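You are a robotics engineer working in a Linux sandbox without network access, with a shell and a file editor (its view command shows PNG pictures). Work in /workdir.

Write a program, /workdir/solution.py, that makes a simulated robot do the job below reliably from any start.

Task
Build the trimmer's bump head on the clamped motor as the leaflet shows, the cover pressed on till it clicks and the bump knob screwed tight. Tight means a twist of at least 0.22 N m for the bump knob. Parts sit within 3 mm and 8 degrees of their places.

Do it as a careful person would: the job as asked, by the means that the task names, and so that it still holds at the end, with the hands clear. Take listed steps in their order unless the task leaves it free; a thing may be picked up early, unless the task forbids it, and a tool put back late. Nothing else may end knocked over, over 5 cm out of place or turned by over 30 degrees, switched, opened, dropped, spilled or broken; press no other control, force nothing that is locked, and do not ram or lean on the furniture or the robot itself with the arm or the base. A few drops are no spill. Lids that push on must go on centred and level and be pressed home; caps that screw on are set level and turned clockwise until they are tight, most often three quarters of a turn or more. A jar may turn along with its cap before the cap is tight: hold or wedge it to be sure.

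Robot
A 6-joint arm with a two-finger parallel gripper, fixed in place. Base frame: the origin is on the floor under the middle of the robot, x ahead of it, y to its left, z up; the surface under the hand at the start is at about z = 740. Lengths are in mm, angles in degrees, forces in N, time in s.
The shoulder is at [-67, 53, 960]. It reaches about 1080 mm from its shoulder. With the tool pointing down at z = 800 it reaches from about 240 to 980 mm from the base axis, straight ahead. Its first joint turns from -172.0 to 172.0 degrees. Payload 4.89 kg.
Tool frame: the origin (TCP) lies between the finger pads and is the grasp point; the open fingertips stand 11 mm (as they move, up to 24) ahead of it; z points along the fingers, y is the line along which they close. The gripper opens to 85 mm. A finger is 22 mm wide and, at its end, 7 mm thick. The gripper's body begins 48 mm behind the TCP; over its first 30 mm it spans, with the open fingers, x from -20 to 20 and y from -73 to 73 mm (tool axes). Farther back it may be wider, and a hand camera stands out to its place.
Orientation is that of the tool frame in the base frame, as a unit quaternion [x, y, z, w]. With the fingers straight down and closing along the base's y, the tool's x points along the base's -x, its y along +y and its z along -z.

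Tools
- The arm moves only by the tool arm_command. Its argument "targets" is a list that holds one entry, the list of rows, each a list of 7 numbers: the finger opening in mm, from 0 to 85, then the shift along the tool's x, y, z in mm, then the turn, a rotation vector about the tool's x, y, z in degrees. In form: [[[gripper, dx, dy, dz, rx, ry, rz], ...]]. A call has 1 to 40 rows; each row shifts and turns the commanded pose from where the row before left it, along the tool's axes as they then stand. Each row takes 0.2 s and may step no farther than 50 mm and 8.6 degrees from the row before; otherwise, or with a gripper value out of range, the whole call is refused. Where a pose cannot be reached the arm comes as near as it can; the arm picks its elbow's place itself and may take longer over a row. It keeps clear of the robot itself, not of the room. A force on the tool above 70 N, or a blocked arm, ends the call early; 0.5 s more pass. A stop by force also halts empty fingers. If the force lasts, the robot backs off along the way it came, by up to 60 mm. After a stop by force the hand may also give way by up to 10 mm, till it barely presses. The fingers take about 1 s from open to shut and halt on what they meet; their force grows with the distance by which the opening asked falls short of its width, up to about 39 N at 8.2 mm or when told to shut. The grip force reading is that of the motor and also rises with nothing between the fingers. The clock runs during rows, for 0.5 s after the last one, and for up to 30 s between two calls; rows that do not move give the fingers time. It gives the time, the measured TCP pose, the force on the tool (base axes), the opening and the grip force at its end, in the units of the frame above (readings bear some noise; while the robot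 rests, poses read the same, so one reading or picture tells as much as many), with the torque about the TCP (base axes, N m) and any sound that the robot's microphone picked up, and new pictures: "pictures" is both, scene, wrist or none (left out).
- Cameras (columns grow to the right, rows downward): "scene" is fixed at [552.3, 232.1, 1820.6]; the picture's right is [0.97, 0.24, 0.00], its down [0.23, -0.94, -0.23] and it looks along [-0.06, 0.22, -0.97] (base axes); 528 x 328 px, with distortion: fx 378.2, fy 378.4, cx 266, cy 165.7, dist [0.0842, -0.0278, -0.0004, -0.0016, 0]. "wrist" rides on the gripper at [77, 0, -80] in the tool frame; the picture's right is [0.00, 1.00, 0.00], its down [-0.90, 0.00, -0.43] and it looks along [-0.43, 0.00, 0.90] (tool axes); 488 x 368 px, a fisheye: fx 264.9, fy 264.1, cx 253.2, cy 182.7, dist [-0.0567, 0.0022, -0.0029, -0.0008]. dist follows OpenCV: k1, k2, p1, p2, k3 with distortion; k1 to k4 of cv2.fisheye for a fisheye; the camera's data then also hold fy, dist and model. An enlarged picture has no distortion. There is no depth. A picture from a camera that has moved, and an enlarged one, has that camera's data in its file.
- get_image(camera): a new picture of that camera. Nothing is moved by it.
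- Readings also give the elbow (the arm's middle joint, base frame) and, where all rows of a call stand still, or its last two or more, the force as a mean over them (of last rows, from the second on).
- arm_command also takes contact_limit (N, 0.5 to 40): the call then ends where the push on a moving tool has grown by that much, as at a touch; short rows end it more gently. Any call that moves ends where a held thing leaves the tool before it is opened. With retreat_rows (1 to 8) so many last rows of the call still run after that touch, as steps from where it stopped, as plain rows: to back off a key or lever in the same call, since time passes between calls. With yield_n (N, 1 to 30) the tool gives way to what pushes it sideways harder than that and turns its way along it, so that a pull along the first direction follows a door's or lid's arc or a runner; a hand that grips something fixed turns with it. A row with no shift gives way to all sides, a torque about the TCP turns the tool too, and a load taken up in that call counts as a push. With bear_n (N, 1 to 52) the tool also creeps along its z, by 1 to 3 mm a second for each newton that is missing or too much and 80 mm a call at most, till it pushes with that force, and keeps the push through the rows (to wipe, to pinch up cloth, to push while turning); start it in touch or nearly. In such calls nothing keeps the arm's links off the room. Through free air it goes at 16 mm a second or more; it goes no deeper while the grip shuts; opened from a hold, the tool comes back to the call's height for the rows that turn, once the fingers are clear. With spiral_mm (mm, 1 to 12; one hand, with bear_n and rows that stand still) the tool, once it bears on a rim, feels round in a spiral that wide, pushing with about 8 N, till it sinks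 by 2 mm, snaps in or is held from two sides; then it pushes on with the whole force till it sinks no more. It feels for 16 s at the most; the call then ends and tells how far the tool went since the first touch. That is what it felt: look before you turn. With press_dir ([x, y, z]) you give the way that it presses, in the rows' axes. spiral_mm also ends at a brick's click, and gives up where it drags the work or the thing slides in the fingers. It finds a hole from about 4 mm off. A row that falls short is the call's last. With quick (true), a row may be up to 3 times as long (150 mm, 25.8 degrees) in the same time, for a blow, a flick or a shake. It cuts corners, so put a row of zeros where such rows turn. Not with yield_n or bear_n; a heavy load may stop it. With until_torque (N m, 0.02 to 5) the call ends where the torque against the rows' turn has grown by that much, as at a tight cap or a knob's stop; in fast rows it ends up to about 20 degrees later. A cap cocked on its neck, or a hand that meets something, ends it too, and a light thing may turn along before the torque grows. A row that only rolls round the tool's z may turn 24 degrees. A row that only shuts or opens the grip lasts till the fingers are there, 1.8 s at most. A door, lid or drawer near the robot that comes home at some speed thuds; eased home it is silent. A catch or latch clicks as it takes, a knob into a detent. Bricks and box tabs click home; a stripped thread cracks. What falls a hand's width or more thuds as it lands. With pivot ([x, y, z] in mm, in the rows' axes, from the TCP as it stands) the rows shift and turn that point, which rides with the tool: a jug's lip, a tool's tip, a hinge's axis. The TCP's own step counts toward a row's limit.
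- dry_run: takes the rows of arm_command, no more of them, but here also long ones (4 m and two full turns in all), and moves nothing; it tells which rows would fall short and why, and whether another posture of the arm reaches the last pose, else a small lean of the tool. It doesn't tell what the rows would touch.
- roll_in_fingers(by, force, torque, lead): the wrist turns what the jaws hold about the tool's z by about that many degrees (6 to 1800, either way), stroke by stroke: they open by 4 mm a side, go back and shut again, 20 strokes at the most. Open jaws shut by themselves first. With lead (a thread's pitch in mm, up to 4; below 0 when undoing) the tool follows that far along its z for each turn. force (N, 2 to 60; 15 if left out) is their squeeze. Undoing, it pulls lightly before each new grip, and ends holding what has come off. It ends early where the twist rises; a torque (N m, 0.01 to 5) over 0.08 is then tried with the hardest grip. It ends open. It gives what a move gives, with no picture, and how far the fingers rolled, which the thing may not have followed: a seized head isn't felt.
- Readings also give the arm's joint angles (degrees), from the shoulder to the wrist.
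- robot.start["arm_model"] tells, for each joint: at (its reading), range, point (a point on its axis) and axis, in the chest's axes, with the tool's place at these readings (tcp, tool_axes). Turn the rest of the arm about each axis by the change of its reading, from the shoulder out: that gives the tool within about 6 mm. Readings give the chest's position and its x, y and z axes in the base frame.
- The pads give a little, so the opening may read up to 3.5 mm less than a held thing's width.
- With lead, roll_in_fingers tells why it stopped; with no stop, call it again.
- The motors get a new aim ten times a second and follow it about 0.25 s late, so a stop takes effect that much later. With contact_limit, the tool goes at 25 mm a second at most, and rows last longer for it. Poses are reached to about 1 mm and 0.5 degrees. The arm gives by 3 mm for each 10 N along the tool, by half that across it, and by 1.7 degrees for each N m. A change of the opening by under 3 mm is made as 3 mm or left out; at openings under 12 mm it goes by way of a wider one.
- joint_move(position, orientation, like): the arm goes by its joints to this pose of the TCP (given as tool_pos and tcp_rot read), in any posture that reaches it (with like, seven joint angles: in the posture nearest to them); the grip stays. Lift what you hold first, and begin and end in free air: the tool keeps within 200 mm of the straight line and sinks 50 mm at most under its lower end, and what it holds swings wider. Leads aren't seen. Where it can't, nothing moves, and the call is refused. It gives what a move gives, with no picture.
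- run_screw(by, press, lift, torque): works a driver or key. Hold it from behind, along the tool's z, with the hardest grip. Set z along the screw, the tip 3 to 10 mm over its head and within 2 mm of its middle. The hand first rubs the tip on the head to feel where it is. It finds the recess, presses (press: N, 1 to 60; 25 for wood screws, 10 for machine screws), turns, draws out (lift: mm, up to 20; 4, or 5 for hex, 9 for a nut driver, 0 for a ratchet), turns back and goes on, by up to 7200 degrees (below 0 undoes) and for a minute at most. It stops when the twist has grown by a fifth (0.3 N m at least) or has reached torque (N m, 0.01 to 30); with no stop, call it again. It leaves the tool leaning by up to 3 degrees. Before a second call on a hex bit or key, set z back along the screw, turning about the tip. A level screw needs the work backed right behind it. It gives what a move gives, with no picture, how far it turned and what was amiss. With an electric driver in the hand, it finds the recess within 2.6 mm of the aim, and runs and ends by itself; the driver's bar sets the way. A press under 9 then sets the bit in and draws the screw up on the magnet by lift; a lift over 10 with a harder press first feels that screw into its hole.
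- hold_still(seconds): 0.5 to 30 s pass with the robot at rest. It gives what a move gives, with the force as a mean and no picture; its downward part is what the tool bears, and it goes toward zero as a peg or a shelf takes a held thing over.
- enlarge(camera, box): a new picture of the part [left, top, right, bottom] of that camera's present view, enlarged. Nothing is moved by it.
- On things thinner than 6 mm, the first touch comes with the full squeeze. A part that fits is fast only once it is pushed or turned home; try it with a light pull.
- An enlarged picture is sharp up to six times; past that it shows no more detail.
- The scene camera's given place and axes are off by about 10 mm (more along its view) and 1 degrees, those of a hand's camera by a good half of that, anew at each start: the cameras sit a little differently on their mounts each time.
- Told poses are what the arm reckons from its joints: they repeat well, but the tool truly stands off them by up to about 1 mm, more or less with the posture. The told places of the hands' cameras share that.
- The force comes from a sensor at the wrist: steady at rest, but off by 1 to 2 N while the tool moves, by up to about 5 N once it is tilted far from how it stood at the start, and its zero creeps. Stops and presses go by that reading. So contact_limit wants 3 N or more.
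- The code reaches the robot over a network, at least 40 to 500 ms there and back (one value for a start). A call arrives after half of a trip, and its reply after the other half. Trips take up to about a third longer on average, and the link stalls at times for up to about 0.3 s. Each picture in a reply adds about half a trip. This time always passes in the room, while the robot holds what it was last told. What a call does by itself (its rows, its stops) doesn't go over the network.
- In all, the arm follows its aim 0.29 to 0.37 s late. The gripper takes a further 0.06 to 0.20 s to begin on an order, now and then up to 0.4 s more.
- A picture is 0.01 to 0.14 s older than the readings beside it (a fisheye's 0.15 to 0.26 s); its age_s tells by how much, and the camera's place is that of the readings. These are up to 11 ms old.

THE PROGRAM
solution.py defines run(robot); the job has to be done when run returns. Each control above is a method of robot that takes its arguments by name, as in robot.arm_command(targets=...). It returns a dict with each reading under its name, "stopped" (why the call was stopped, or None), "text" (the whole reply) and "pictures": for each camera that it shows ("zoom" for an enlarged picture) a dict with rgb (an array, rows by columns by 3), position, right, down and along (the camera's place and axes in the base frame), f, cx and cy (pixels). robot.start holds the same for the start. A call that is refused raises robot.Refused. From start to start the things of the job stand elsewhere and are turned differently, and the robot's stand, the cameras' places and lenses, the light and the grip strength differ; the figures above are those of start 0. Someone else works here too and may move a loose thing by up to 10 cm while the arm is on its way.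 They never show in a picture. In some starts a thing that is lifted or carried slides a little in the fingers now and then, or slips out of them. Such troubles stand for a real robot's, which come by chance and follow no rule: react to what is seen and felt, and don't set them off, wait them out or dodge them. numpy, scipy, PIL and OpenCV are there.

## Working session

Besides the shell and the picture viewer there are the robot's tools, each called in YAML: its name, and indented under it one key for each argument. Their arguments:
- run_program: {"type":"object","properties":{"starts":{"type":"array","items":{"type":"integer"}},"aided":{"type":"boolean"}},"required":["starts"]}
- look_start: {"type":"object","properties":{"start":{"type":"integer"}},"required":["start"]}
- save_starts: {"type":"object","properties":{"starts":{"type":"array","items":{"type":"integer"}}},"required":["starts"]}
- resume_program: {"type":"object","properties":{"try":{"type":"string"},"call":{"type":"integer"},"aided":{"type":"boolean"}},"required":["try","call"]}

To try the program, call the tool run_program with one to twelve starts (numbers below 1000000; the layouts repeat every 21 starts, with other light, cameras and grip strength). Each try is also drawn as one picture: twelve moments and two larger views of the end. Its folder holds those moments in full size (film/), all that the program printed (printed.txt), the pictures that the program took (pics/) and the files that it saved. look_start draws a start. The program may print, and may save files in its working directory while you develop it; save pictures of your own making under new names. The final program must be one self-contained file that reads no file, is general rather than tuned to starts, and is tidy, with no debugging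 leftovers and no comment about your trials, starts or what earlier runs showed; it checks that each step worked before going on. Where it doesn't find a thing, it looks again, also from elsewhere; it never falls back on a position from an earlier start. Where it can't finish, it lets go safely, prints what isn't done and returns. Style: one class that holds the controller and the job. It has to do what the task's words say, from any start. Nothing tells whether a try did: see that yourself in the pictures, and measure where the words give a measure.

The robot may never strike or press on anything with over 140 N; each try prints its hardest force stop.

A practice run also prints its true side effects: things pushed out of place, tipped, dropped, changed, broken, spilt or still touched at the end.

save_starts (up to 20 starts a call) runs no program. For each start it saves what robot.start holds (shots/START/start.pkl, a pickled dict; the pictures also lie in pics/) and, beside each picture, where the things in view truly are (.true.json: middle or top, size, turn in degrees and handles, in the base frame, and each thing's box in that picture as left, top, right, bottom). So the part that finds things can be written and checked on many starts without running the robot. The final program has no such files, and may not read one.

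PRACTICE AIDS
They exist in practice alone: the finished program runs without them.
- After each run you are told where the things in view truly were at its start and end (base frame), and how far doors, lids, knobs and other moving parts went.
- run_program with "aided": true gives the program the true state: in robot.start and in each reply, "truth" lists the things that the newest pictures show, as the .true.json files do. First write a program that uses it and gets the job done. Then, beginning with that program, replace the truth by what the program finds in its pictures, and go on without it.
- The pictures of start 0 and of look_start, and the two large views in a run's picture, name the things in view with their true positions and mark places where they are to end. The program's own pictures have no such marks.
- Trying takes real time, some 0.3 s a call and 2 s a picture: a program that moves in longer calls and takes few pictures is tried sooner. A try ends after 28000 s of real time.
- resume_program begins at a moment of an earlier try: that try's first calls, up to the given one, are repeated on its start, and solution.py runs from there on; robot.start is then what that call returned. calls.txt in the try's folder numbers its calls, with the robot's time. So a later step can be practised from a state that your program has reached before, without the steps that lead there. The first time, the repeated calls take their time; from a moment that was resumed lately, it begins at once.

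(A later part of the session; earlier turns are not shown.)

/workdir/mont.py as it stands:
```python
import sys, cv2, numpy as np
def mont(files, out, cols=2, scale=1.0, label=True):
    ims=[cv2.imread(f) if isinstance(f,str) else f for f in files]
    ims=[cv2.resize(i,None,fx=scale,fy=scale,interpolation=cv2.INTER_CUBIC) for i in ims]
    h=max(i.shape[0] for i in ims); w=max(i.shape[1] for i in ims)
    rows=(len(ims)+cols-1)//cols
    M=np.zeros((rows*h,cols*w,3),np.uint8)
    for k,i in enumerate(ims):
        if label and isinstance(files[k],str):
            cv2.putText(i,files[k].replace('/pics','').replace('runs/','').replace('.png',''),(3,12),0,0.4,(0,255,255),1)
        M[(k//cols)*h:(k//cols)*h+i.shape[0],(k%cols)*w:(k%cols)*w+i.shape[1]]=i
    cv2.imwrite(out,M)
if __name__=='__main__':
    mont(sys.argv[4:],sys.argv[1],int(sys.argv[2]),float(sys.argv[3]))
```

View /workdir/v/a.png

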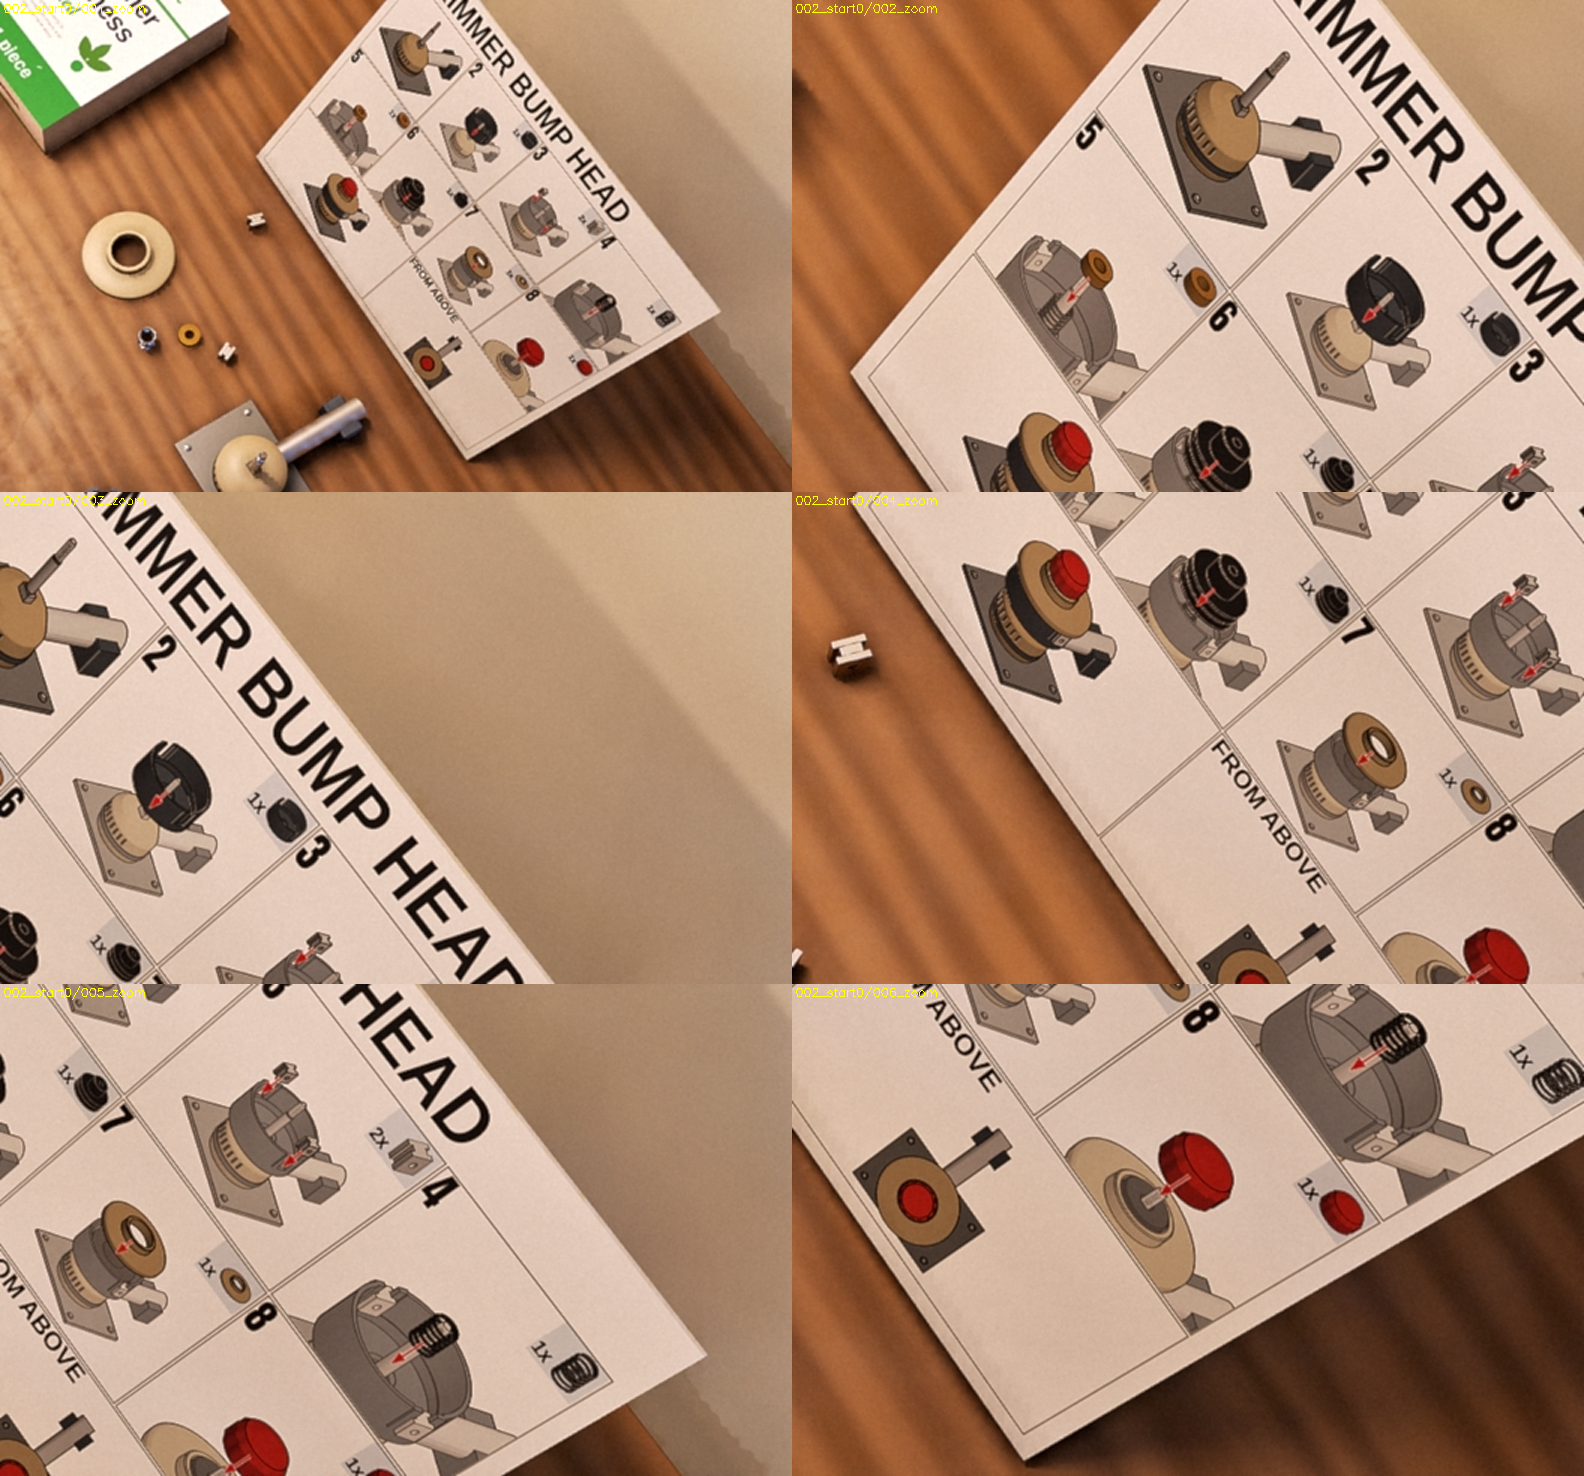

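View /workdir/v/b.png

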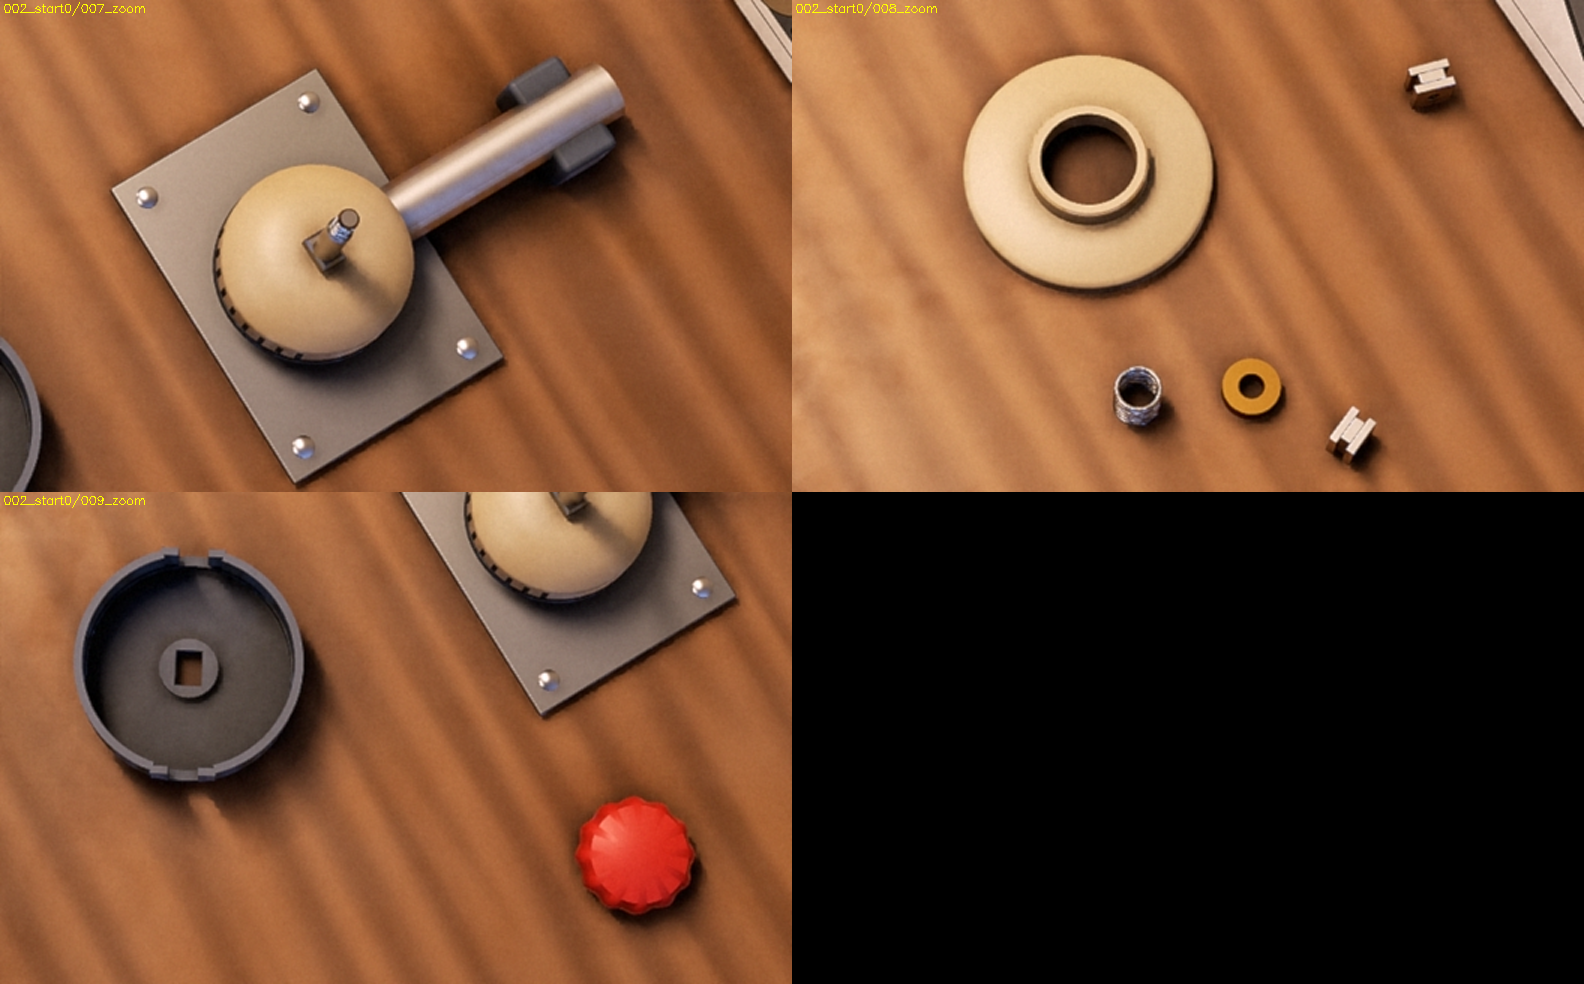

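View /workdir/runs/002_start0/film.png

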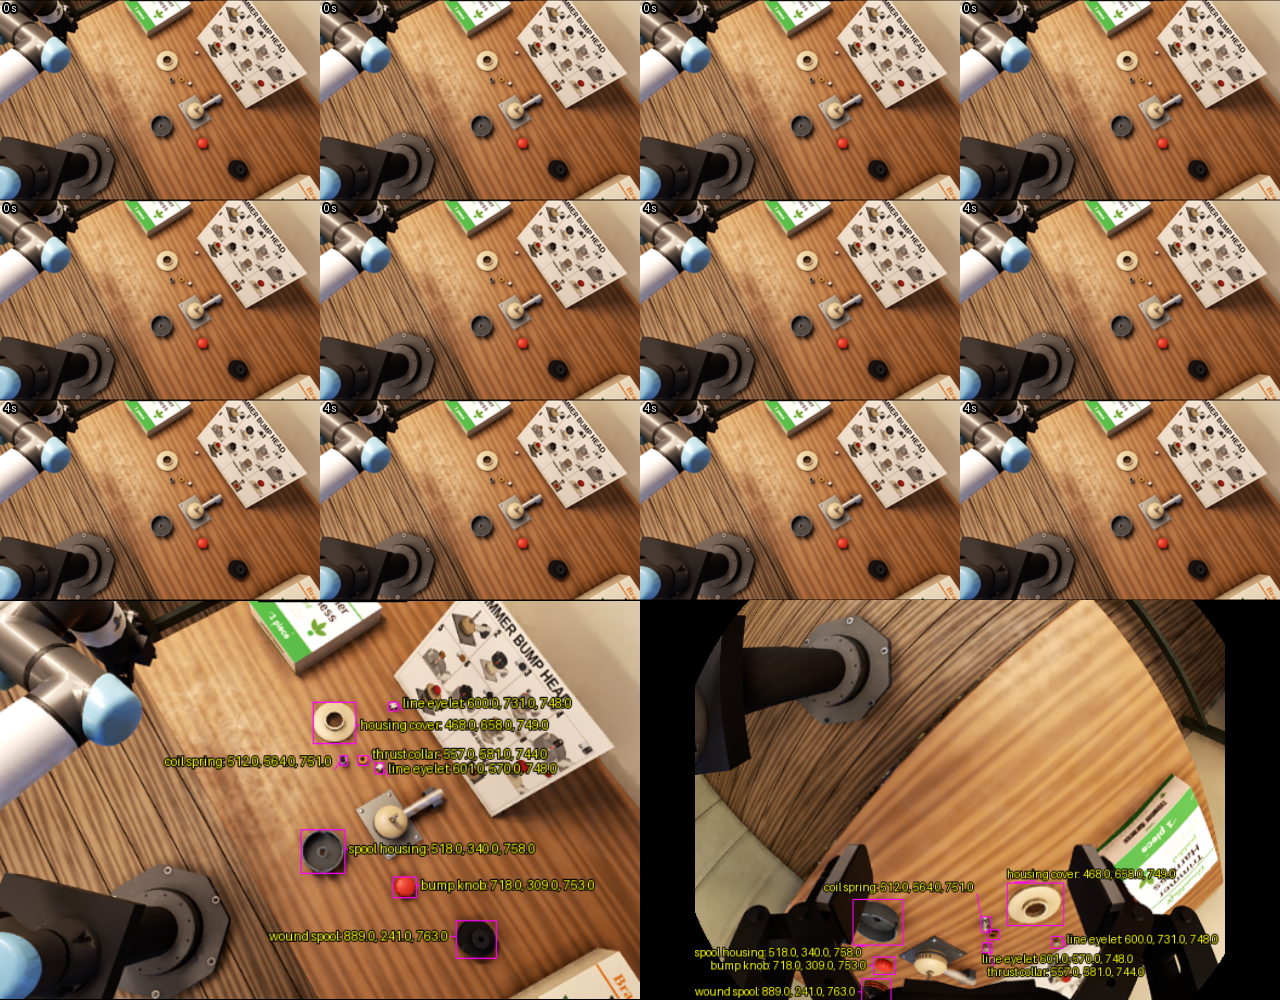

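```bash
cd /workdir; python3 mont.py v/a.png 3 1.0 $(for i in 0 1 2 3 4 5 6 7 8 9 10 11; do echo shots/$i/pics/000_scene.png; done); python3 mont.py v/b.png 3 1.0 $(for i in 12 13 14 15 16 17 18 19; do echo shots/$i/pics/000_scene.png; done)
python3 - <<'EOF'
import pickle, json
for i in range(20):
    s=pickle.load(open(f'shots/{i}/start.pkl','rb'))
    print(i, s['tool_pos'], s['tcp_rot'], s['joint angles'], s['chest position'], s['pictures']['scene']['position'], s['pictures']['scene']['f'], s['pictures']['scene']['rgb'].shape, s['pictures']['wrist']['f'], s['pictures']['wrist']['rgb'].shape)
    t=json.load(open(f'shots/{i}/pics/000_scene.true.json'))
    for th in t['things']:
        print('    ',th['name'],th['centre'],th['size'],th['yaw'],th['tilt'],th['foot_top_z'])
EOF
```

```text
0 [136.2, 533.9, 1042.7] [0.0, 1.0, 0.0, 0.0] [67.5, 5.8, 0.0, 98.7, 104.5, 90.0, 67.5] [0.1, -0.1, 960.0] [ 552.3  232.1 1820.6] 378.2 (328, 528, 3) 264.9 (368, 488, 3)
     spool housing [518.0, 340.0, 758.0] [94.0, 96.0, 36.0] 101.0 0 [740.0, 776.0]
     line eyelet [601.0, 570.0, 748.0] [12.0, 17.0, 17.0] -22.0 0 [740.0, 757.0]
     line eyelet [600.0, 731.0, 748.0] [12.0, 17.0, 17.0] -60.0 0 [740.0, 757.0]
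     coil spring [512.0, 564.0, 751.0] [19.0, 20.0, 22.0] -55.0 0 [740.0, 762.0]
     thrust collar [557.0, 581.0, 744.0] [23.0, 23.0, 8.0] 113.0 0 [740.0, 748.0]
     wound spool [889.0, 241.0, 763.0] [73.0, 73.0, 46.0] 128.0 0 [740.0, 786.0]
     housing cover [468.0, 658.0, 749.0] [104.0, 104.0, 19.0] -74.0 0 [740.0, 759.0]
     bump knob [718.0, 309.0, 753.0] [45.0, 45.0, 25.0] 120.0 0 [740.0, 765.0]
1 [482.8, 154.4, 1104.7] [0.0, 1.0, 0.0, 0.0] [2.7, -8.3, 0.0, 103.2, 95.0, 90.0, 2.7] [0.1, -0.2, 960.0] [ 597.2  213.4 1793.3] 369.0 (328, 528, 3) 264.9 (368, 488, 3)
     spool housing [466.0, 641.0, 758.0] [94.0, 96.0, 36.0] -51.0 0 [740.0, 776.0]
     line eyelet [722.0, 692.0, 748.0] [12.0, 17.0, 17.0] 74.0 0 [740.0, 757.0]
     line eyelet [664.0, 392.0, 748.0] [12.0, 17.0, 17.0] -75.0 0 [740.0, 757.0]
     coil spring [493.0, 472.0, 751.0] [19.0, 20.0, 22.0] 148.0 0 [740.0, 762.0]
     thrust collar [619.0, 409.0, 744.0] [23.0, 23.0, 8.0] 145.0 0 [740.0, 748.0]
     wound spool [884.0, 299.0, 763.0] [73.0, 73.0, 46.0] -168.0 0 [740.0, 786.0]
     housing cover [310.0, 710.0, 749.0] [104.0, 104.0, 19.0] 60.0 0 [740.0, 759.0]
     bump knob [848.0, 455.0, 753.0] [45.0, 45.0, 25.0] -41.0 0 [740.0, 765.0]
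2 [123.4, 608.4, 1031.2] [0.0, 1.0, 0.0, 0.0] [71.4, 15.9, 0.0, 88.2, 104.1, 90.0, 71.4] [0.0, 0.1, 960.1] [ 495.6  426.7 1848.8] 417.9 (328, 528, 3) 264.9 (368, 488, 3)
     spool housing [553.0, 591.0, 758.0] [94.0, 96.0, 36.0] -31.0 0 [740.0, 776.0]
     line eyelet [804.0, 367.0, 748.0] [12.0, 17.0, 17.0] 127.0 0 [740.0, 757.0]
     line eyelet [841.0, 500.0, 748.0] [12.0, 17.0, 17.0] -98.0 0 [740.0, 757.0]
     coil spring [673.0, 375.0, 751.0] [19.0, 20.0, 22.0] -128.0 0 [740.0, 762.0]
     thrust collar [702.0, 592.0, 744.0] [23.0, 23.0, 8.0] -145.0 0 [740.0, 748.0]
     wound spool [725.0, 209.0, 763.0] [73.0, 73.0, 46.0] -133.0 0 [740.0, 786.0]
     housing cover [419.0, 692.0, 749.0] [104.0, 104.0, 19.0] 156.0 0 [740.0, 759.0]
     bump knob [827.0, 298.0, 753.0] [45.0, 45.0, 25.0] 97.0 0 [740.0, 765.0]
3 [557.6, 56.4, 1041.4] [0.0, 1.0, 0.0, 0.0] [-9.1, 0.5, 0.0, 104.4, 105.0, 90.0, -9.1] [-0.0, 0.1, 959.8] [ 477.4  184.7 1818.4] 371.8 (328, 528, 3) 264.9 (368, 488, 3)
     spool housing [466.0, 467.0, 758.0] [94.0, 96.0, 36.0] -151.0 0 [740.0, 776.0]
     line eyelet [498.0, 332.0, 748.0] [12.0, 17.0, 17.0] -72.0 0 [740.0, 757.0]
     line eyelet [663.0, 553.0, 748.0] [12.0, 17.0, 17.0] -68.0 0 [740.0, 757.0]
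     coil spring [989.0, 238.0, 751.0] [19.0, 20.0, 22.0] 27.0 0 [740.0, 762.0]
     thrust collar [926.0, 325.0, 744.0] [23.0, 23.0, 8.0] -25.0 0 [740.0, 748.0]
     wound spool [705.0, 160.0, 763.0] [73.0, 73.0, 46.0] -155.0 0 [740.0, 786.0]
     housing cover [394.0, 704.0, 749.0] [104.0, 104.0, 19.0] -139.0 0 [740.0, 759.0]
     bump knob [603.0, 352.0, 753.0] [45.0, 45.0, 25.0] -127.0 0 [740.0, 765.0]
4 [119.1, 560.4, 1032.3] [0.0, 1.0, 0.0, 0.0] [70.2, 9.4, 0.0, 96.1, 105.5, 90.0, 70.2] [0.0, -0.1, 959.9] [ 138.8  390.5 1822.7] 434.4 (328, 528, 3) 264.9 (368, 488, 3)
     spool housing [486.0, 277.0, 758.0] [94.0, 96.0, 36.0] -27.0 0 [740.0, 776.0]
     line eyelet [617.0, 568.0, 748.0] [12.0, 17.0, 17.0] -163.0 0 [740.0, 757.0]
     line eyelet [623.0, 496.0, 748.0] [12.0, 17.0, 17.0] -63.0 0 [740.0, 757.0]
     coil spring [588.0, 234.0, 751.0] [19.0, 20.0, 22.0] 166.0 0 [740.0, 762.0]
     thrust collar [781.0, 390.0, 744.0] [23.0, 23.0, 8.0] 54.0 0 [740.0, 748.0]
     wound spool [696.0, 124.0, 763.0] [73.0, 73.0, 46.0] -168.0 0 [740.0, 786.0]
     housing cover [498.0, 525.0, 749.0] [104.0, 104.0, 19.0] 154.0 0 [740.0, 759.0]
     bump knob [951.0, 262.0, 753.0] [45.0, 45.0, 25.0] 78.0 0 [740.0, 765.0]
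5 [217.2, 534.6, 1127.9] [0.0, 1.0, 0.0, 0.0] [59.7, 6.6, 0.0, 85.2, 91.8, 90.0, 59.7] [-0.1, -0.3, 960.2] [ 425.4  215.7 1724.7] 393.9 (328, 528, 3) 264.9 (368, 488, 3)
     spool housing [504.0, 465.0, 758.0] [94.0, 96.0, 36.0] -52.0 0 [740.0, 776.0]
     line eyelet [569.0, 669.0, 748.0] [12.0, 17.0, 17.0] -138.0 0 [740.0, 757.0]
     line eyelet [533.0, 609.0, 748.0] [12.0, 17.0, 17.0] 12.0 0 [740.0, 757.0]
     coil spring [728.0, 500.0, 751.0] [19.0, 20.0, 22.0] 163.0 0 [740.0, 762.0]
     thrust collar [765.0, 327.0, 744.0] [23.0, 23.0, 8.0] -111.0 0 [740.0, 748.0]
     wound spool [629.0, 350.0, 763.0] [73.0, 73.0, 46.0] 71.0 0 [740.0, 786.0]
     housing cover [385.0, 730.0, 749.0] [104.0, 104.0, 19.0] -54.0 0 [740.0, 759.0]
     bump knob [694.0, 418.0, 753.0] [45.0, 45.0, 25.0] 148.0 0 [740.0, 765.0]
6 [195.5, -597.7, 1056.8] [0.001, 1.0, 0.001, 0.0] [-89.9, 15.4, 0.0, 85.0, 100.3, 90.0, -89.8] [-0.0, 0.1, 959.9] [ 246.7 -421.  1780.1] 434.4 (328, 528, 3) 264.9 (368, 488, 3)
     spool housing [560.0, -421.0, 758.0] [94.0, 96.0, 36.0] -22.0 0 [740.0, 776.0]
     line eyelet [745.0, -533.0, 748.0] [12.0, 17.0, 17.0] -46.0 0 [740.0, 757.0]
     line eyelet [653.0, -509.0, 748.0] [12.0, 17.0, 17.0] 88.0 0 [740.0, 757.0]
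     coil spring [294.0, -574.0, 751.0] [19.0, 20.0, 22.0] -28.0 0 [740.0, 762.0]
     thrust collar [493.0, -636.0, 744.0] [23.0, 23.0, 8.0] -56.0 0 [740.0, 748.0]
     wound spool [444.0, -342.0, 763.0] [73.0, 73.0, 46.0] 15.0 0 [740.0, 786.0]
     housing cover [582.0, -223.0, 749.0] [104.0, 104.0, 19.0] 136.0 0 [740.0, 759.0]
     bump knob [383.0, -633.0, 753.0] [45.0, 45.0, 25.0] 150.0 0 [740.0, 765.0]
7 [380.0, 311.7, 1060.9] [0.0, 1.0, 0.0, 0.001] [26.8, -7.9, 0.0, 109.4, 101.6, 90.0, 26.8] [0.0, -0.1, 959.8] [ 402.1  450.3 1765.6] 383.3 (328, 528, 3) 264.9 (368, 488, 3)
     spool housing [475.0, 490.0, 758.0] [94.0, 96.0, 36.0] -4.0 0 [740.0, 776.0]
     line eyelet [615.0, 685.0, 748.0] [12.0, 17.0, 17.0] 127.0 0 [740.0, 757.0]
     line eyelet [668.0, 640.0, 748.0] [12.0, 17.0, 17.0] 60.0 0 [740.0, 757.0]
     coil spring [865.0, 318.0, 751.0] [19.0, 20.0, 22.0] -55.0 0 [740.0, 762.0]
     thrust collar [623.0, 352.0, 744.0] [23.0, 23.0, 8.0] -178.0 0 [740.0, 748.0]
     wound spool [859.0, 498.0, 763.0] [73.0, 73.0, 46.0] -41.0 0 [740.0, 786.0]
     housing cover [552.0, 752.0, 749.0] [104.0, 104.0, 19.0] 147.0 0 [740.0, 759.0]
     bump knob [652.0, 273.0, 753.0] [45.0, 45.0, 25.0] 45.0 0 [740.0, 765.0]
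8 [576.6, -57.4, 1102.7] [0.0, 1.0, 0.0, 0.0] [-21.3, 1.6, 0.0, 94.2, 95.9, 90.0, -21.3] [-0.1, 0.0, 959.9] [ 430.6  263.1 1874.1] 434.4 (328, 528, 3) 264.9 (368, 488, 3)
     spool housing [572.0, 637.0, 758.0] [94.0, 96.0, 36.0] -32.0 0 [740.0, 776.0]
     line eyelet [632.0, 419.0, 748.0] [12.0, 17.0, 17.0] 76.0 0 [740.0, 757.0]
     line eyelet [817.0, 530.0, 748.0] [12.0, 17.0, 17.0] -169.0 0 [740.0, 757.0]
     coil spring [649.0, 597.0, 751.0] [19.0, 20.0, 22.0] -43.0 0 [740.0, 762.0]
     thrust collar [846.0, 350.0, 744.0] [23.0, 23.0, 8.0] -23.0 0 [740.0, 748.0]
     wound spool [744.0, 621.0, 763.0] [73.0, 73.0, 46.0] -160.0 0 [740.0, 786.0]
     housing cover [414.0, 678.0, 749.0] [104.0, 104.0, 19.0] -143.0 0 [740.0, 759.0]
     bump knob [754.0, 240.0, 753.0] [45.0, 45.0, 25.0] 149.0 0 [740.0, 765.0]
9 [541.3, 145.5, 1051.2] [0.0, 1.0, 0.001, 0.0] [1.3, 0.4, 0.0, 103.1, 103.6, 89.9, 1.3] [0.0, 0.1, 960.0] [ 214.   382.4 1773.9] 293.5 (328, 528, 3) 264.9 (368, 488, 3)
     spool housing [450.0, 383.0, 758.0] [94.0, 96.0, 36.0] -139.0 0 [740.0, 776.0]
     line eyelet [540.0, 792.0, 748.0] [12.0, 17.0, 17.0] -177.0 0 [740.0, 757.0]
     line eyelet [565.0, 395.0, 748.0] [12.0, 17.0, 17.0] 76.0 0 [740.0, 757.0]
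     coil spring [703.0, 463.0, 751.0] [19.0, 20.0, 22.0] 92.0 0 [740.0, 762.0]
     thrust collar [577.0, 275.0, 744.0] [23.0, 23.0, 8.0] -175.0 0 [740.0, 748.0]
     wound spool [763.0, 557.0, 763.0] [73.0, 73.0, 46.0] 58.0 0 [740.0, 786.0]
     housing cover [290.0, 646.0, 749.0] [104.0, 104.0, 19.0] 81.0 0 [740.0, 759.0]
     bump knob [835.0, 180.0, 753.0] [45.0, 45.0, 25.0] 135.0 0 [740.0, 765.0]
10 [541.4, 86.9, 1089.8] [-0.002, 1.0, 0.0, 0.0] [-5.7, -2.4, 0.0, 100.1, 97.7, 90.0, -5.9] [0.1, 0.1, 960.0] [ 285.2  335.2 1784.5] 334.9 (328, 528, 3) 264.9 (368, 488, 3)
     spool housing [385.0, 431.0, 758.0] [94.0, 96.0, 36.0] -166.0 0 [740.0, 776.0]
     line eyelet [449.0, 698.0, 748.0] [12.0, 17.0, 17.0] -56.0 0 [740.0, 757.0]
     line eyelet [698.0, 582.0, 748.0] [12.0, 17.0, 17.0] 66.0 0 [740.0, 757.0]
     coil spring [434.0, 616.0, 751.0] [19.0, 20.0, 22.0] 156.0 0 [740.0, 762.0]
     thrust collar [563.0, 638.0, 744.0] [23.0, 23.0, 8.0] -127.0 0 [740.0, 748.0]
     wound spool [677.0, 431.0, 763.0] [73.0, 73.0, 46.0] 125.0 0 [740.0, 786.0]
     housing cover [302.0, 712.0, 749.0] [104.0, 104.0, 19.0] 72.0 0 [740.0, 759.0]
     bump knob [777.0, 261.0, 753.0] [45.0, 45.0, 25.0] -44.0 0 [740.0, 765.0]
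11 [211.9, 500.0, 1090.3] [-0.002, 1.0, 0.0, 0.001] [58.3, 2.2, 0.0, 95.4, 97.7, 90.1, 58.1] [-0.1, 0.1, 959.9] [ 452.9  319.9 1788.1] 358.5 (328, 528, 3) 264.9 (368, 488, 3)
     spool housing [505.0, 637.0, 758.0] [94.0, 96.0, 36.0] 172.0 0 [740.0, 776.0]
     line eyelet [756.0, 608.0, 748.0] [12.0, 17.0, 17.0] -150.0 0 [740.0, 757.0]
     line eyelet [595.0, 414.0, 748.0] [12.0, 17.0, 17.0] -41.0 0 [740.0, 757.0]
     coil spring [838.0, 237.0, 751.0] [19.0, 20.0, 22.0] 122.0 0 [740.0, 762.0]
     thrust collar [592.0, 507.0, 744.0] [23.0, 23.0, 8.0] 125.0 0 [740.0, 748.0]
     wound spool [818.0, 359.0, 763.0] [73.0, 73.0, 46.0] -120.0 0 [740.0, 786.0]
     housing cover [414.0, 822.0, 749.0] [104.0, 104.0, 19.0] -19.0 0 [740.0, 759.0]
     bump knob [766.0, 481.0, 753.0] [45.0, 45.0, 25.0] 36.0 0 [740.0, 765.0]
12 [146.2, 560.2, 1071.6] [0.0, 1.0, 0.0, 0.0] [67.6, 8.7, 0.0, 91.1, 99.7, 90.0, 67.5] [-0.0, 0.1, 960.1] [ 301.7  223.4 1792.5] 335.0 (328, 528, 3) 264.9 (368, 488, 3)
     spool housing [375.0, 431.0, 758.0] [94.0, 96.0, 36.0] -20.0 0 [740.0, 776.0]
     line eyelet [295.0, 743.0, 748.0] [12.0, 17.0, 17.0] 32.0 0 [740.0, 757.0]
     line eyelet [319.0, 786.0, 748.0] [12.0, 17.0, 17.0] 54.0 0 [740.0, 757.0]
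     coil spring [374.0, 784.0, 751.0] [19.0, 20.0, 22.0] -62.0 0 [740.0, 762.0]
     thrust collar [626.0, 618.0, 744.0] [23.0, 23.0, 8.0] -152.0 0 [740.0, 748.0]
     wound spool [751.0, 500.0, 763.0] [73.0, 73.0, 46.0] 178.0 0 [740.0, 786.0]
     housing cover [102.0, 853.0, 749.0] [104.0, 104.0, 19.0] -46.0 0 [740.0, 759.0]
     bump knob [629.0, 683.0, 753.0] [45.0, 45.0, 25.0] 51.0 0 [740.0, 765.0]
13 [423.3, 353.7, 1129.1] [0.0, 1.0, 0.0, 0.0] [28.9, -0.4, 0.0, 92.4, 92.0, 90.0, 28.9] [0.0, 0.1, 960.1] [ 408.9  335.4 1835.3] 334.3 (328, 528, 3) 264.9 (368, 488, 3)
     spool housing [470.0, 675.0, 758.0] [94.0, 96.0, 36.0] -52.0 0 [740.0, 776.0]
     line eyelet [615.0, 612.0, 748.0] [12.0, 17.0, 17.0] 33.0 0 [740.0, 757.0]
     line eyelet [705.0, 388.0, 748.0] [12.0, 17.0, 17.0] -170.0 0 [740.0, 757.0]
     coil spring [577.0, 646.0, 751.0] [19.0, 20.0, 22.0] 150.0 0 [740.0, 762.0]
     thrust collar [455.0, 471.0, 744.0] [23.0, 23.0, 8.0] -43.0 0 [740.0, 748.0]
     wound spool [805.0, 224.0, 763.0] [73.0, 73.0, 46.0] -28.0 0 [740.0, 786.0]
     housing cover [298.0, 571.0, 749.0] [104.0, 104.0, 19.0] -3.0 0 [740.0, 759.0]
     bump knob [792.0, 411.0, 753.0] [45.0, 45.0, 25.0] -89.0 0 [740.0, 765.0]
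14 [539.0, -153.8, 1136.7] [-0.002, 1.0, -0.002, 0.002] [-33.2, -1.1, 0.0, 92.1, 91.2, 90.0, -33.4] [-0.0, -0.1, 960.0] [ 543.4 -106.8 1778.6] 423.8 (328, 528, 3) 264.9 (368, 488, 3)
     spool housing [502.0, 323.0, 758.0] [94.0, 96.0, 36.0] 130.0 0 [740.0, 776.0]
     line eyelet [743.0, 316.0, 748.0] [12.0, 17.0, 17.0] 100.0 0 [740.0, 757.0]
     line eyelet [650.0, 207.0, 748.0] [12.0, 17.0, 17.0] -165.0 0 [740.0, 757.0]
     coil spring [873.0, 287.0, 751.0] [19.0, 20.0, 22.0] -20.0 0 [740.0, 762.0]
     thrust collar [987.0, 297.0, 744.0] [23.0, 23.0, 8.0] -156.0 0 [740.0, 748.0]
     wound spool [791.0, 179.0, 763.0] [73.0, 73.0, 46.0] -40.0 0 [740.0, 786.0]
     housing cover [520.0, 522.0, 749.0] [104.0, 104.0, 19.0] -107.0 0 [740.0, 759.0]
     bump knob [932.0, 126.0, 753.0] [45.0, 45.0, 25.0] -16.0 0 [740.0, 765.0]
15 [526.3, 366.5, 1052.8] [-0.001, 1.0, 0.0, 0.0] [25.0, 12.8, 0.0, 89.0, 101.7, 90.0, 25.0] [-0.0, 0.1, 959.8] [ 458.3  298.2 1751.5] 371.5 (328, 528, 3) 264.9 (368, 488, 3)
     spool housing [598.0, 722.0, 758.0] [94.0, 96.0, 36.0] -49.0 0 [740.0, 776.0]
     line eyelet [709.0, 655.0, 748.0] [12.0, 17.0, 17.0] -142.0 0 [740.0, 757.0]
     line eyelet [459.0, 490.0, 748.0] [12.0, 17.0, 17.0] 123.0 0 [740.0, 757.0]
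     coil spring [517.0, 556.0, 751.0] [19.0, 20.0, 22.0] -57.0 0 [740.0, 762.0]
     thrust collar [667.0, 326.0, 744.0] [23.0, 23.0, 8.0] -96.0 0 [740.0, 748.0]
     wound spool [833.0, 369.0, 763.0] [73.0, 73.0, 46.0] -58.0 0 [740.0, 786.0]
     housing cover [381.0, 668.0, 749.0] [104.0, 104.0, 19.0] -143.0 0 [740.0, 759.0]
     bump knob [804.0, 247.0, 753.0] [45.0, 45.0, 25.0] 68.0 0 [740.0, 765.0]
16 [257.0, 504.7, 1067.1] [0.0, 1.0, 0.0, 0.0] [54.3, 5.4, 0.0, 95.5, 100.9, 90.0, 54.4] [0.0, 0.2, 960.0] [ 354.5  369.1 1763.1] 391.9 (328, 528, 3) 264.9 (368, 488, 3)
     spool housing [443.0, 485.0, 758.0] [94.0, 96.0, 36.0] 147.0 0 [740.0, 776.0]
     line eyelet [409.0, 669.0, 748.0] [12.0, 17.0, 17.0] 40.0 0 [740.0, 757.0]
     line eyelet [607.0, 387.0, 748.0] [12.0, 17.0, 17.0] 66.0 0 [740.0, 757.0]
     coil spring [616.0, 326.0, 751.0] [19.0, 20.0, 22.0] -29.0 0 [740.0, 762.0]
     thrust collar [913.0, 303.0, 744.0] [23.0, 23.0, 8.0] 165.0 0 [740.0, 748.0]
     wound spool [824.0, 472.0, 763.0] [73.0, 73.0, 46.0] 72.0 0 [740.0, 786.0]
     housing cover [490.0, 769.0, 749.0] [104.0, 104.0, 19.0] -150.0 0 [740.0, 759.0]
     bump knob [849.0, 337.0, 753.0] [45.0, 45.0, 25.0] 79.0 0 [740.0, 765.0]
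17 [202.4, 522.8, 1136.0] [0.0, 1.0, 0.0, 0.0] [60.5, 4.5, 0.0, 86.4, 90.8, 90.0, 60.5] [-0.0, -0.0, 960.0] [ 615.1 -164.9 1517.3] 433.9 (328, 528, 3) 264.9 (368, 488, 3)
     spool housing [477.0, 403.0, 758.0] [94.0, 96.0, 36.0] 142.0 0 [740.0, 776.0]
     line eyelet [738.0, 480.0, 748.0] [12.0, 17.0, 17.0] -120.0 0 [740.0, 757.0]
     line eyelet [523.0, 669.0, 748.0] [12.0, 17.0, 17.0] -122.0 0 [740.0, 757.0]
     coil spring [569.0, 703.0, 751.0] [19.0, 20.0, 22.0] -53.0 0 [740.0, 762.0]
     thrust collar [380.0, 548.0, 744.0] [23.0, 23.0, 8.0] -4.0 0 [740.0, 748.0]
     wound spool [674.0, 408.0, 763.0] [73.0, 73.0, 46.0] -174.0 0 [740.0, 786.0]
     housing cover [337.0, 794.0, 749.0] [104.0, 104.0, 19.0] -153.0 0 [740.0, 759.0]
     bump knob [817.0, 363.0, 753.0] [45.0, 45.0, 25.0] 130.0 0 [740.0, 765.0]
18 [388.3, 281.9, 1121.3] [0.001, 1.0, 0.0, -0.001] [22.5, -10.9, 0.0, 102.9, 92.0, 89.9, 22.7] [-0.2, -0.2, 960.0] [ 264.7  363.1 1803.3] 434.4 (328, 528, 3) 264.9 (368, 488, 3)
     spool housing [477.0, 407.0, 758.0] [94.0, 96.0, 36.0] 112.0 0 [740.0, 776.0]
     line eyelet [616.0, 556.0, 748.0] [12.0, 17.0, 17.0] -79.0 0 [740.0, 757.0]
     line eyelet [555.0, 500.0, 748.0] [12.0, 17.0, 17.0] -17.0 0 [740.0, 757.0]
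     coil spring [567.0, 342.0, 751.0] [19.0, 20.0, 22.0] -92.0 0 [740.0, 762.0]
     thrust collar [622.0, 642.0, 744.0] [23.0, 23.0, 8.0] -65.0 0 [740.0, 748.0]
     wound spool [832.0, 360.0, 763.0] [73.0, 73.0, 46.0] 29.0 0 [740.0, 786.0]
     housing cover [479.0, 699.0, 749.0] [104.0, 104.0, 19.0] 87.0 0 [740.0, 759.0]
     bump knob [785.0, 484.0, 753.0] [45.0, 45.0, 25.0] 136.0 0 [740.0, 765.0]
19 [527.3, 166.7, 1127.3] [0.0, 1.0, 0.0, 0.0] [4.0, -1.9, 0.0, 94.1, 92.2, 90.0, 4.0] [-0.1, 0.0, 959.9] [ 585.9  172.8 1784.2] 364.3 (328, 528, 3) 264.9 (368, 488, 3)
     spool housing [362.0, 546.0, 758.0] [94.0, 96.0, 36.0] -56.0 0 [740.0, 776.0]
     line eyelet [753.0, 580.0, 748.0] [12.0, 17.0, 17.0] 126.0 0 [740.0, 757.0]
     line eyelet [518.0, 565.0, 748.0] [12.0, 17.0, 17.0] -115.0 0 [740.0, 757.0]
     coil spring [775.0, 232.0, 751.0] [19.0, 20.0, 22.0] 83.0 0 [740.0, 762.0]
     thrust collar [459.0, 515.0, 744.0] [23.0, 23.0, 8.0] -143.0 0 [740.0, 748.0]
     wound spool [881.0, 404.0, 763.0] [73.0, 73.0, 46.0] 81.0 0 [740.0, 786.0]
     housing cover [538.0, 785.0, 749.0] [104.0, 104.0, 19.0] 63.0 0 [740.0, 759.0]
     bump knob [650.0, 349.0, 753.0] [45.0, 45.0, 25.0] -113.0 0 [740.0, 765.0]
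```

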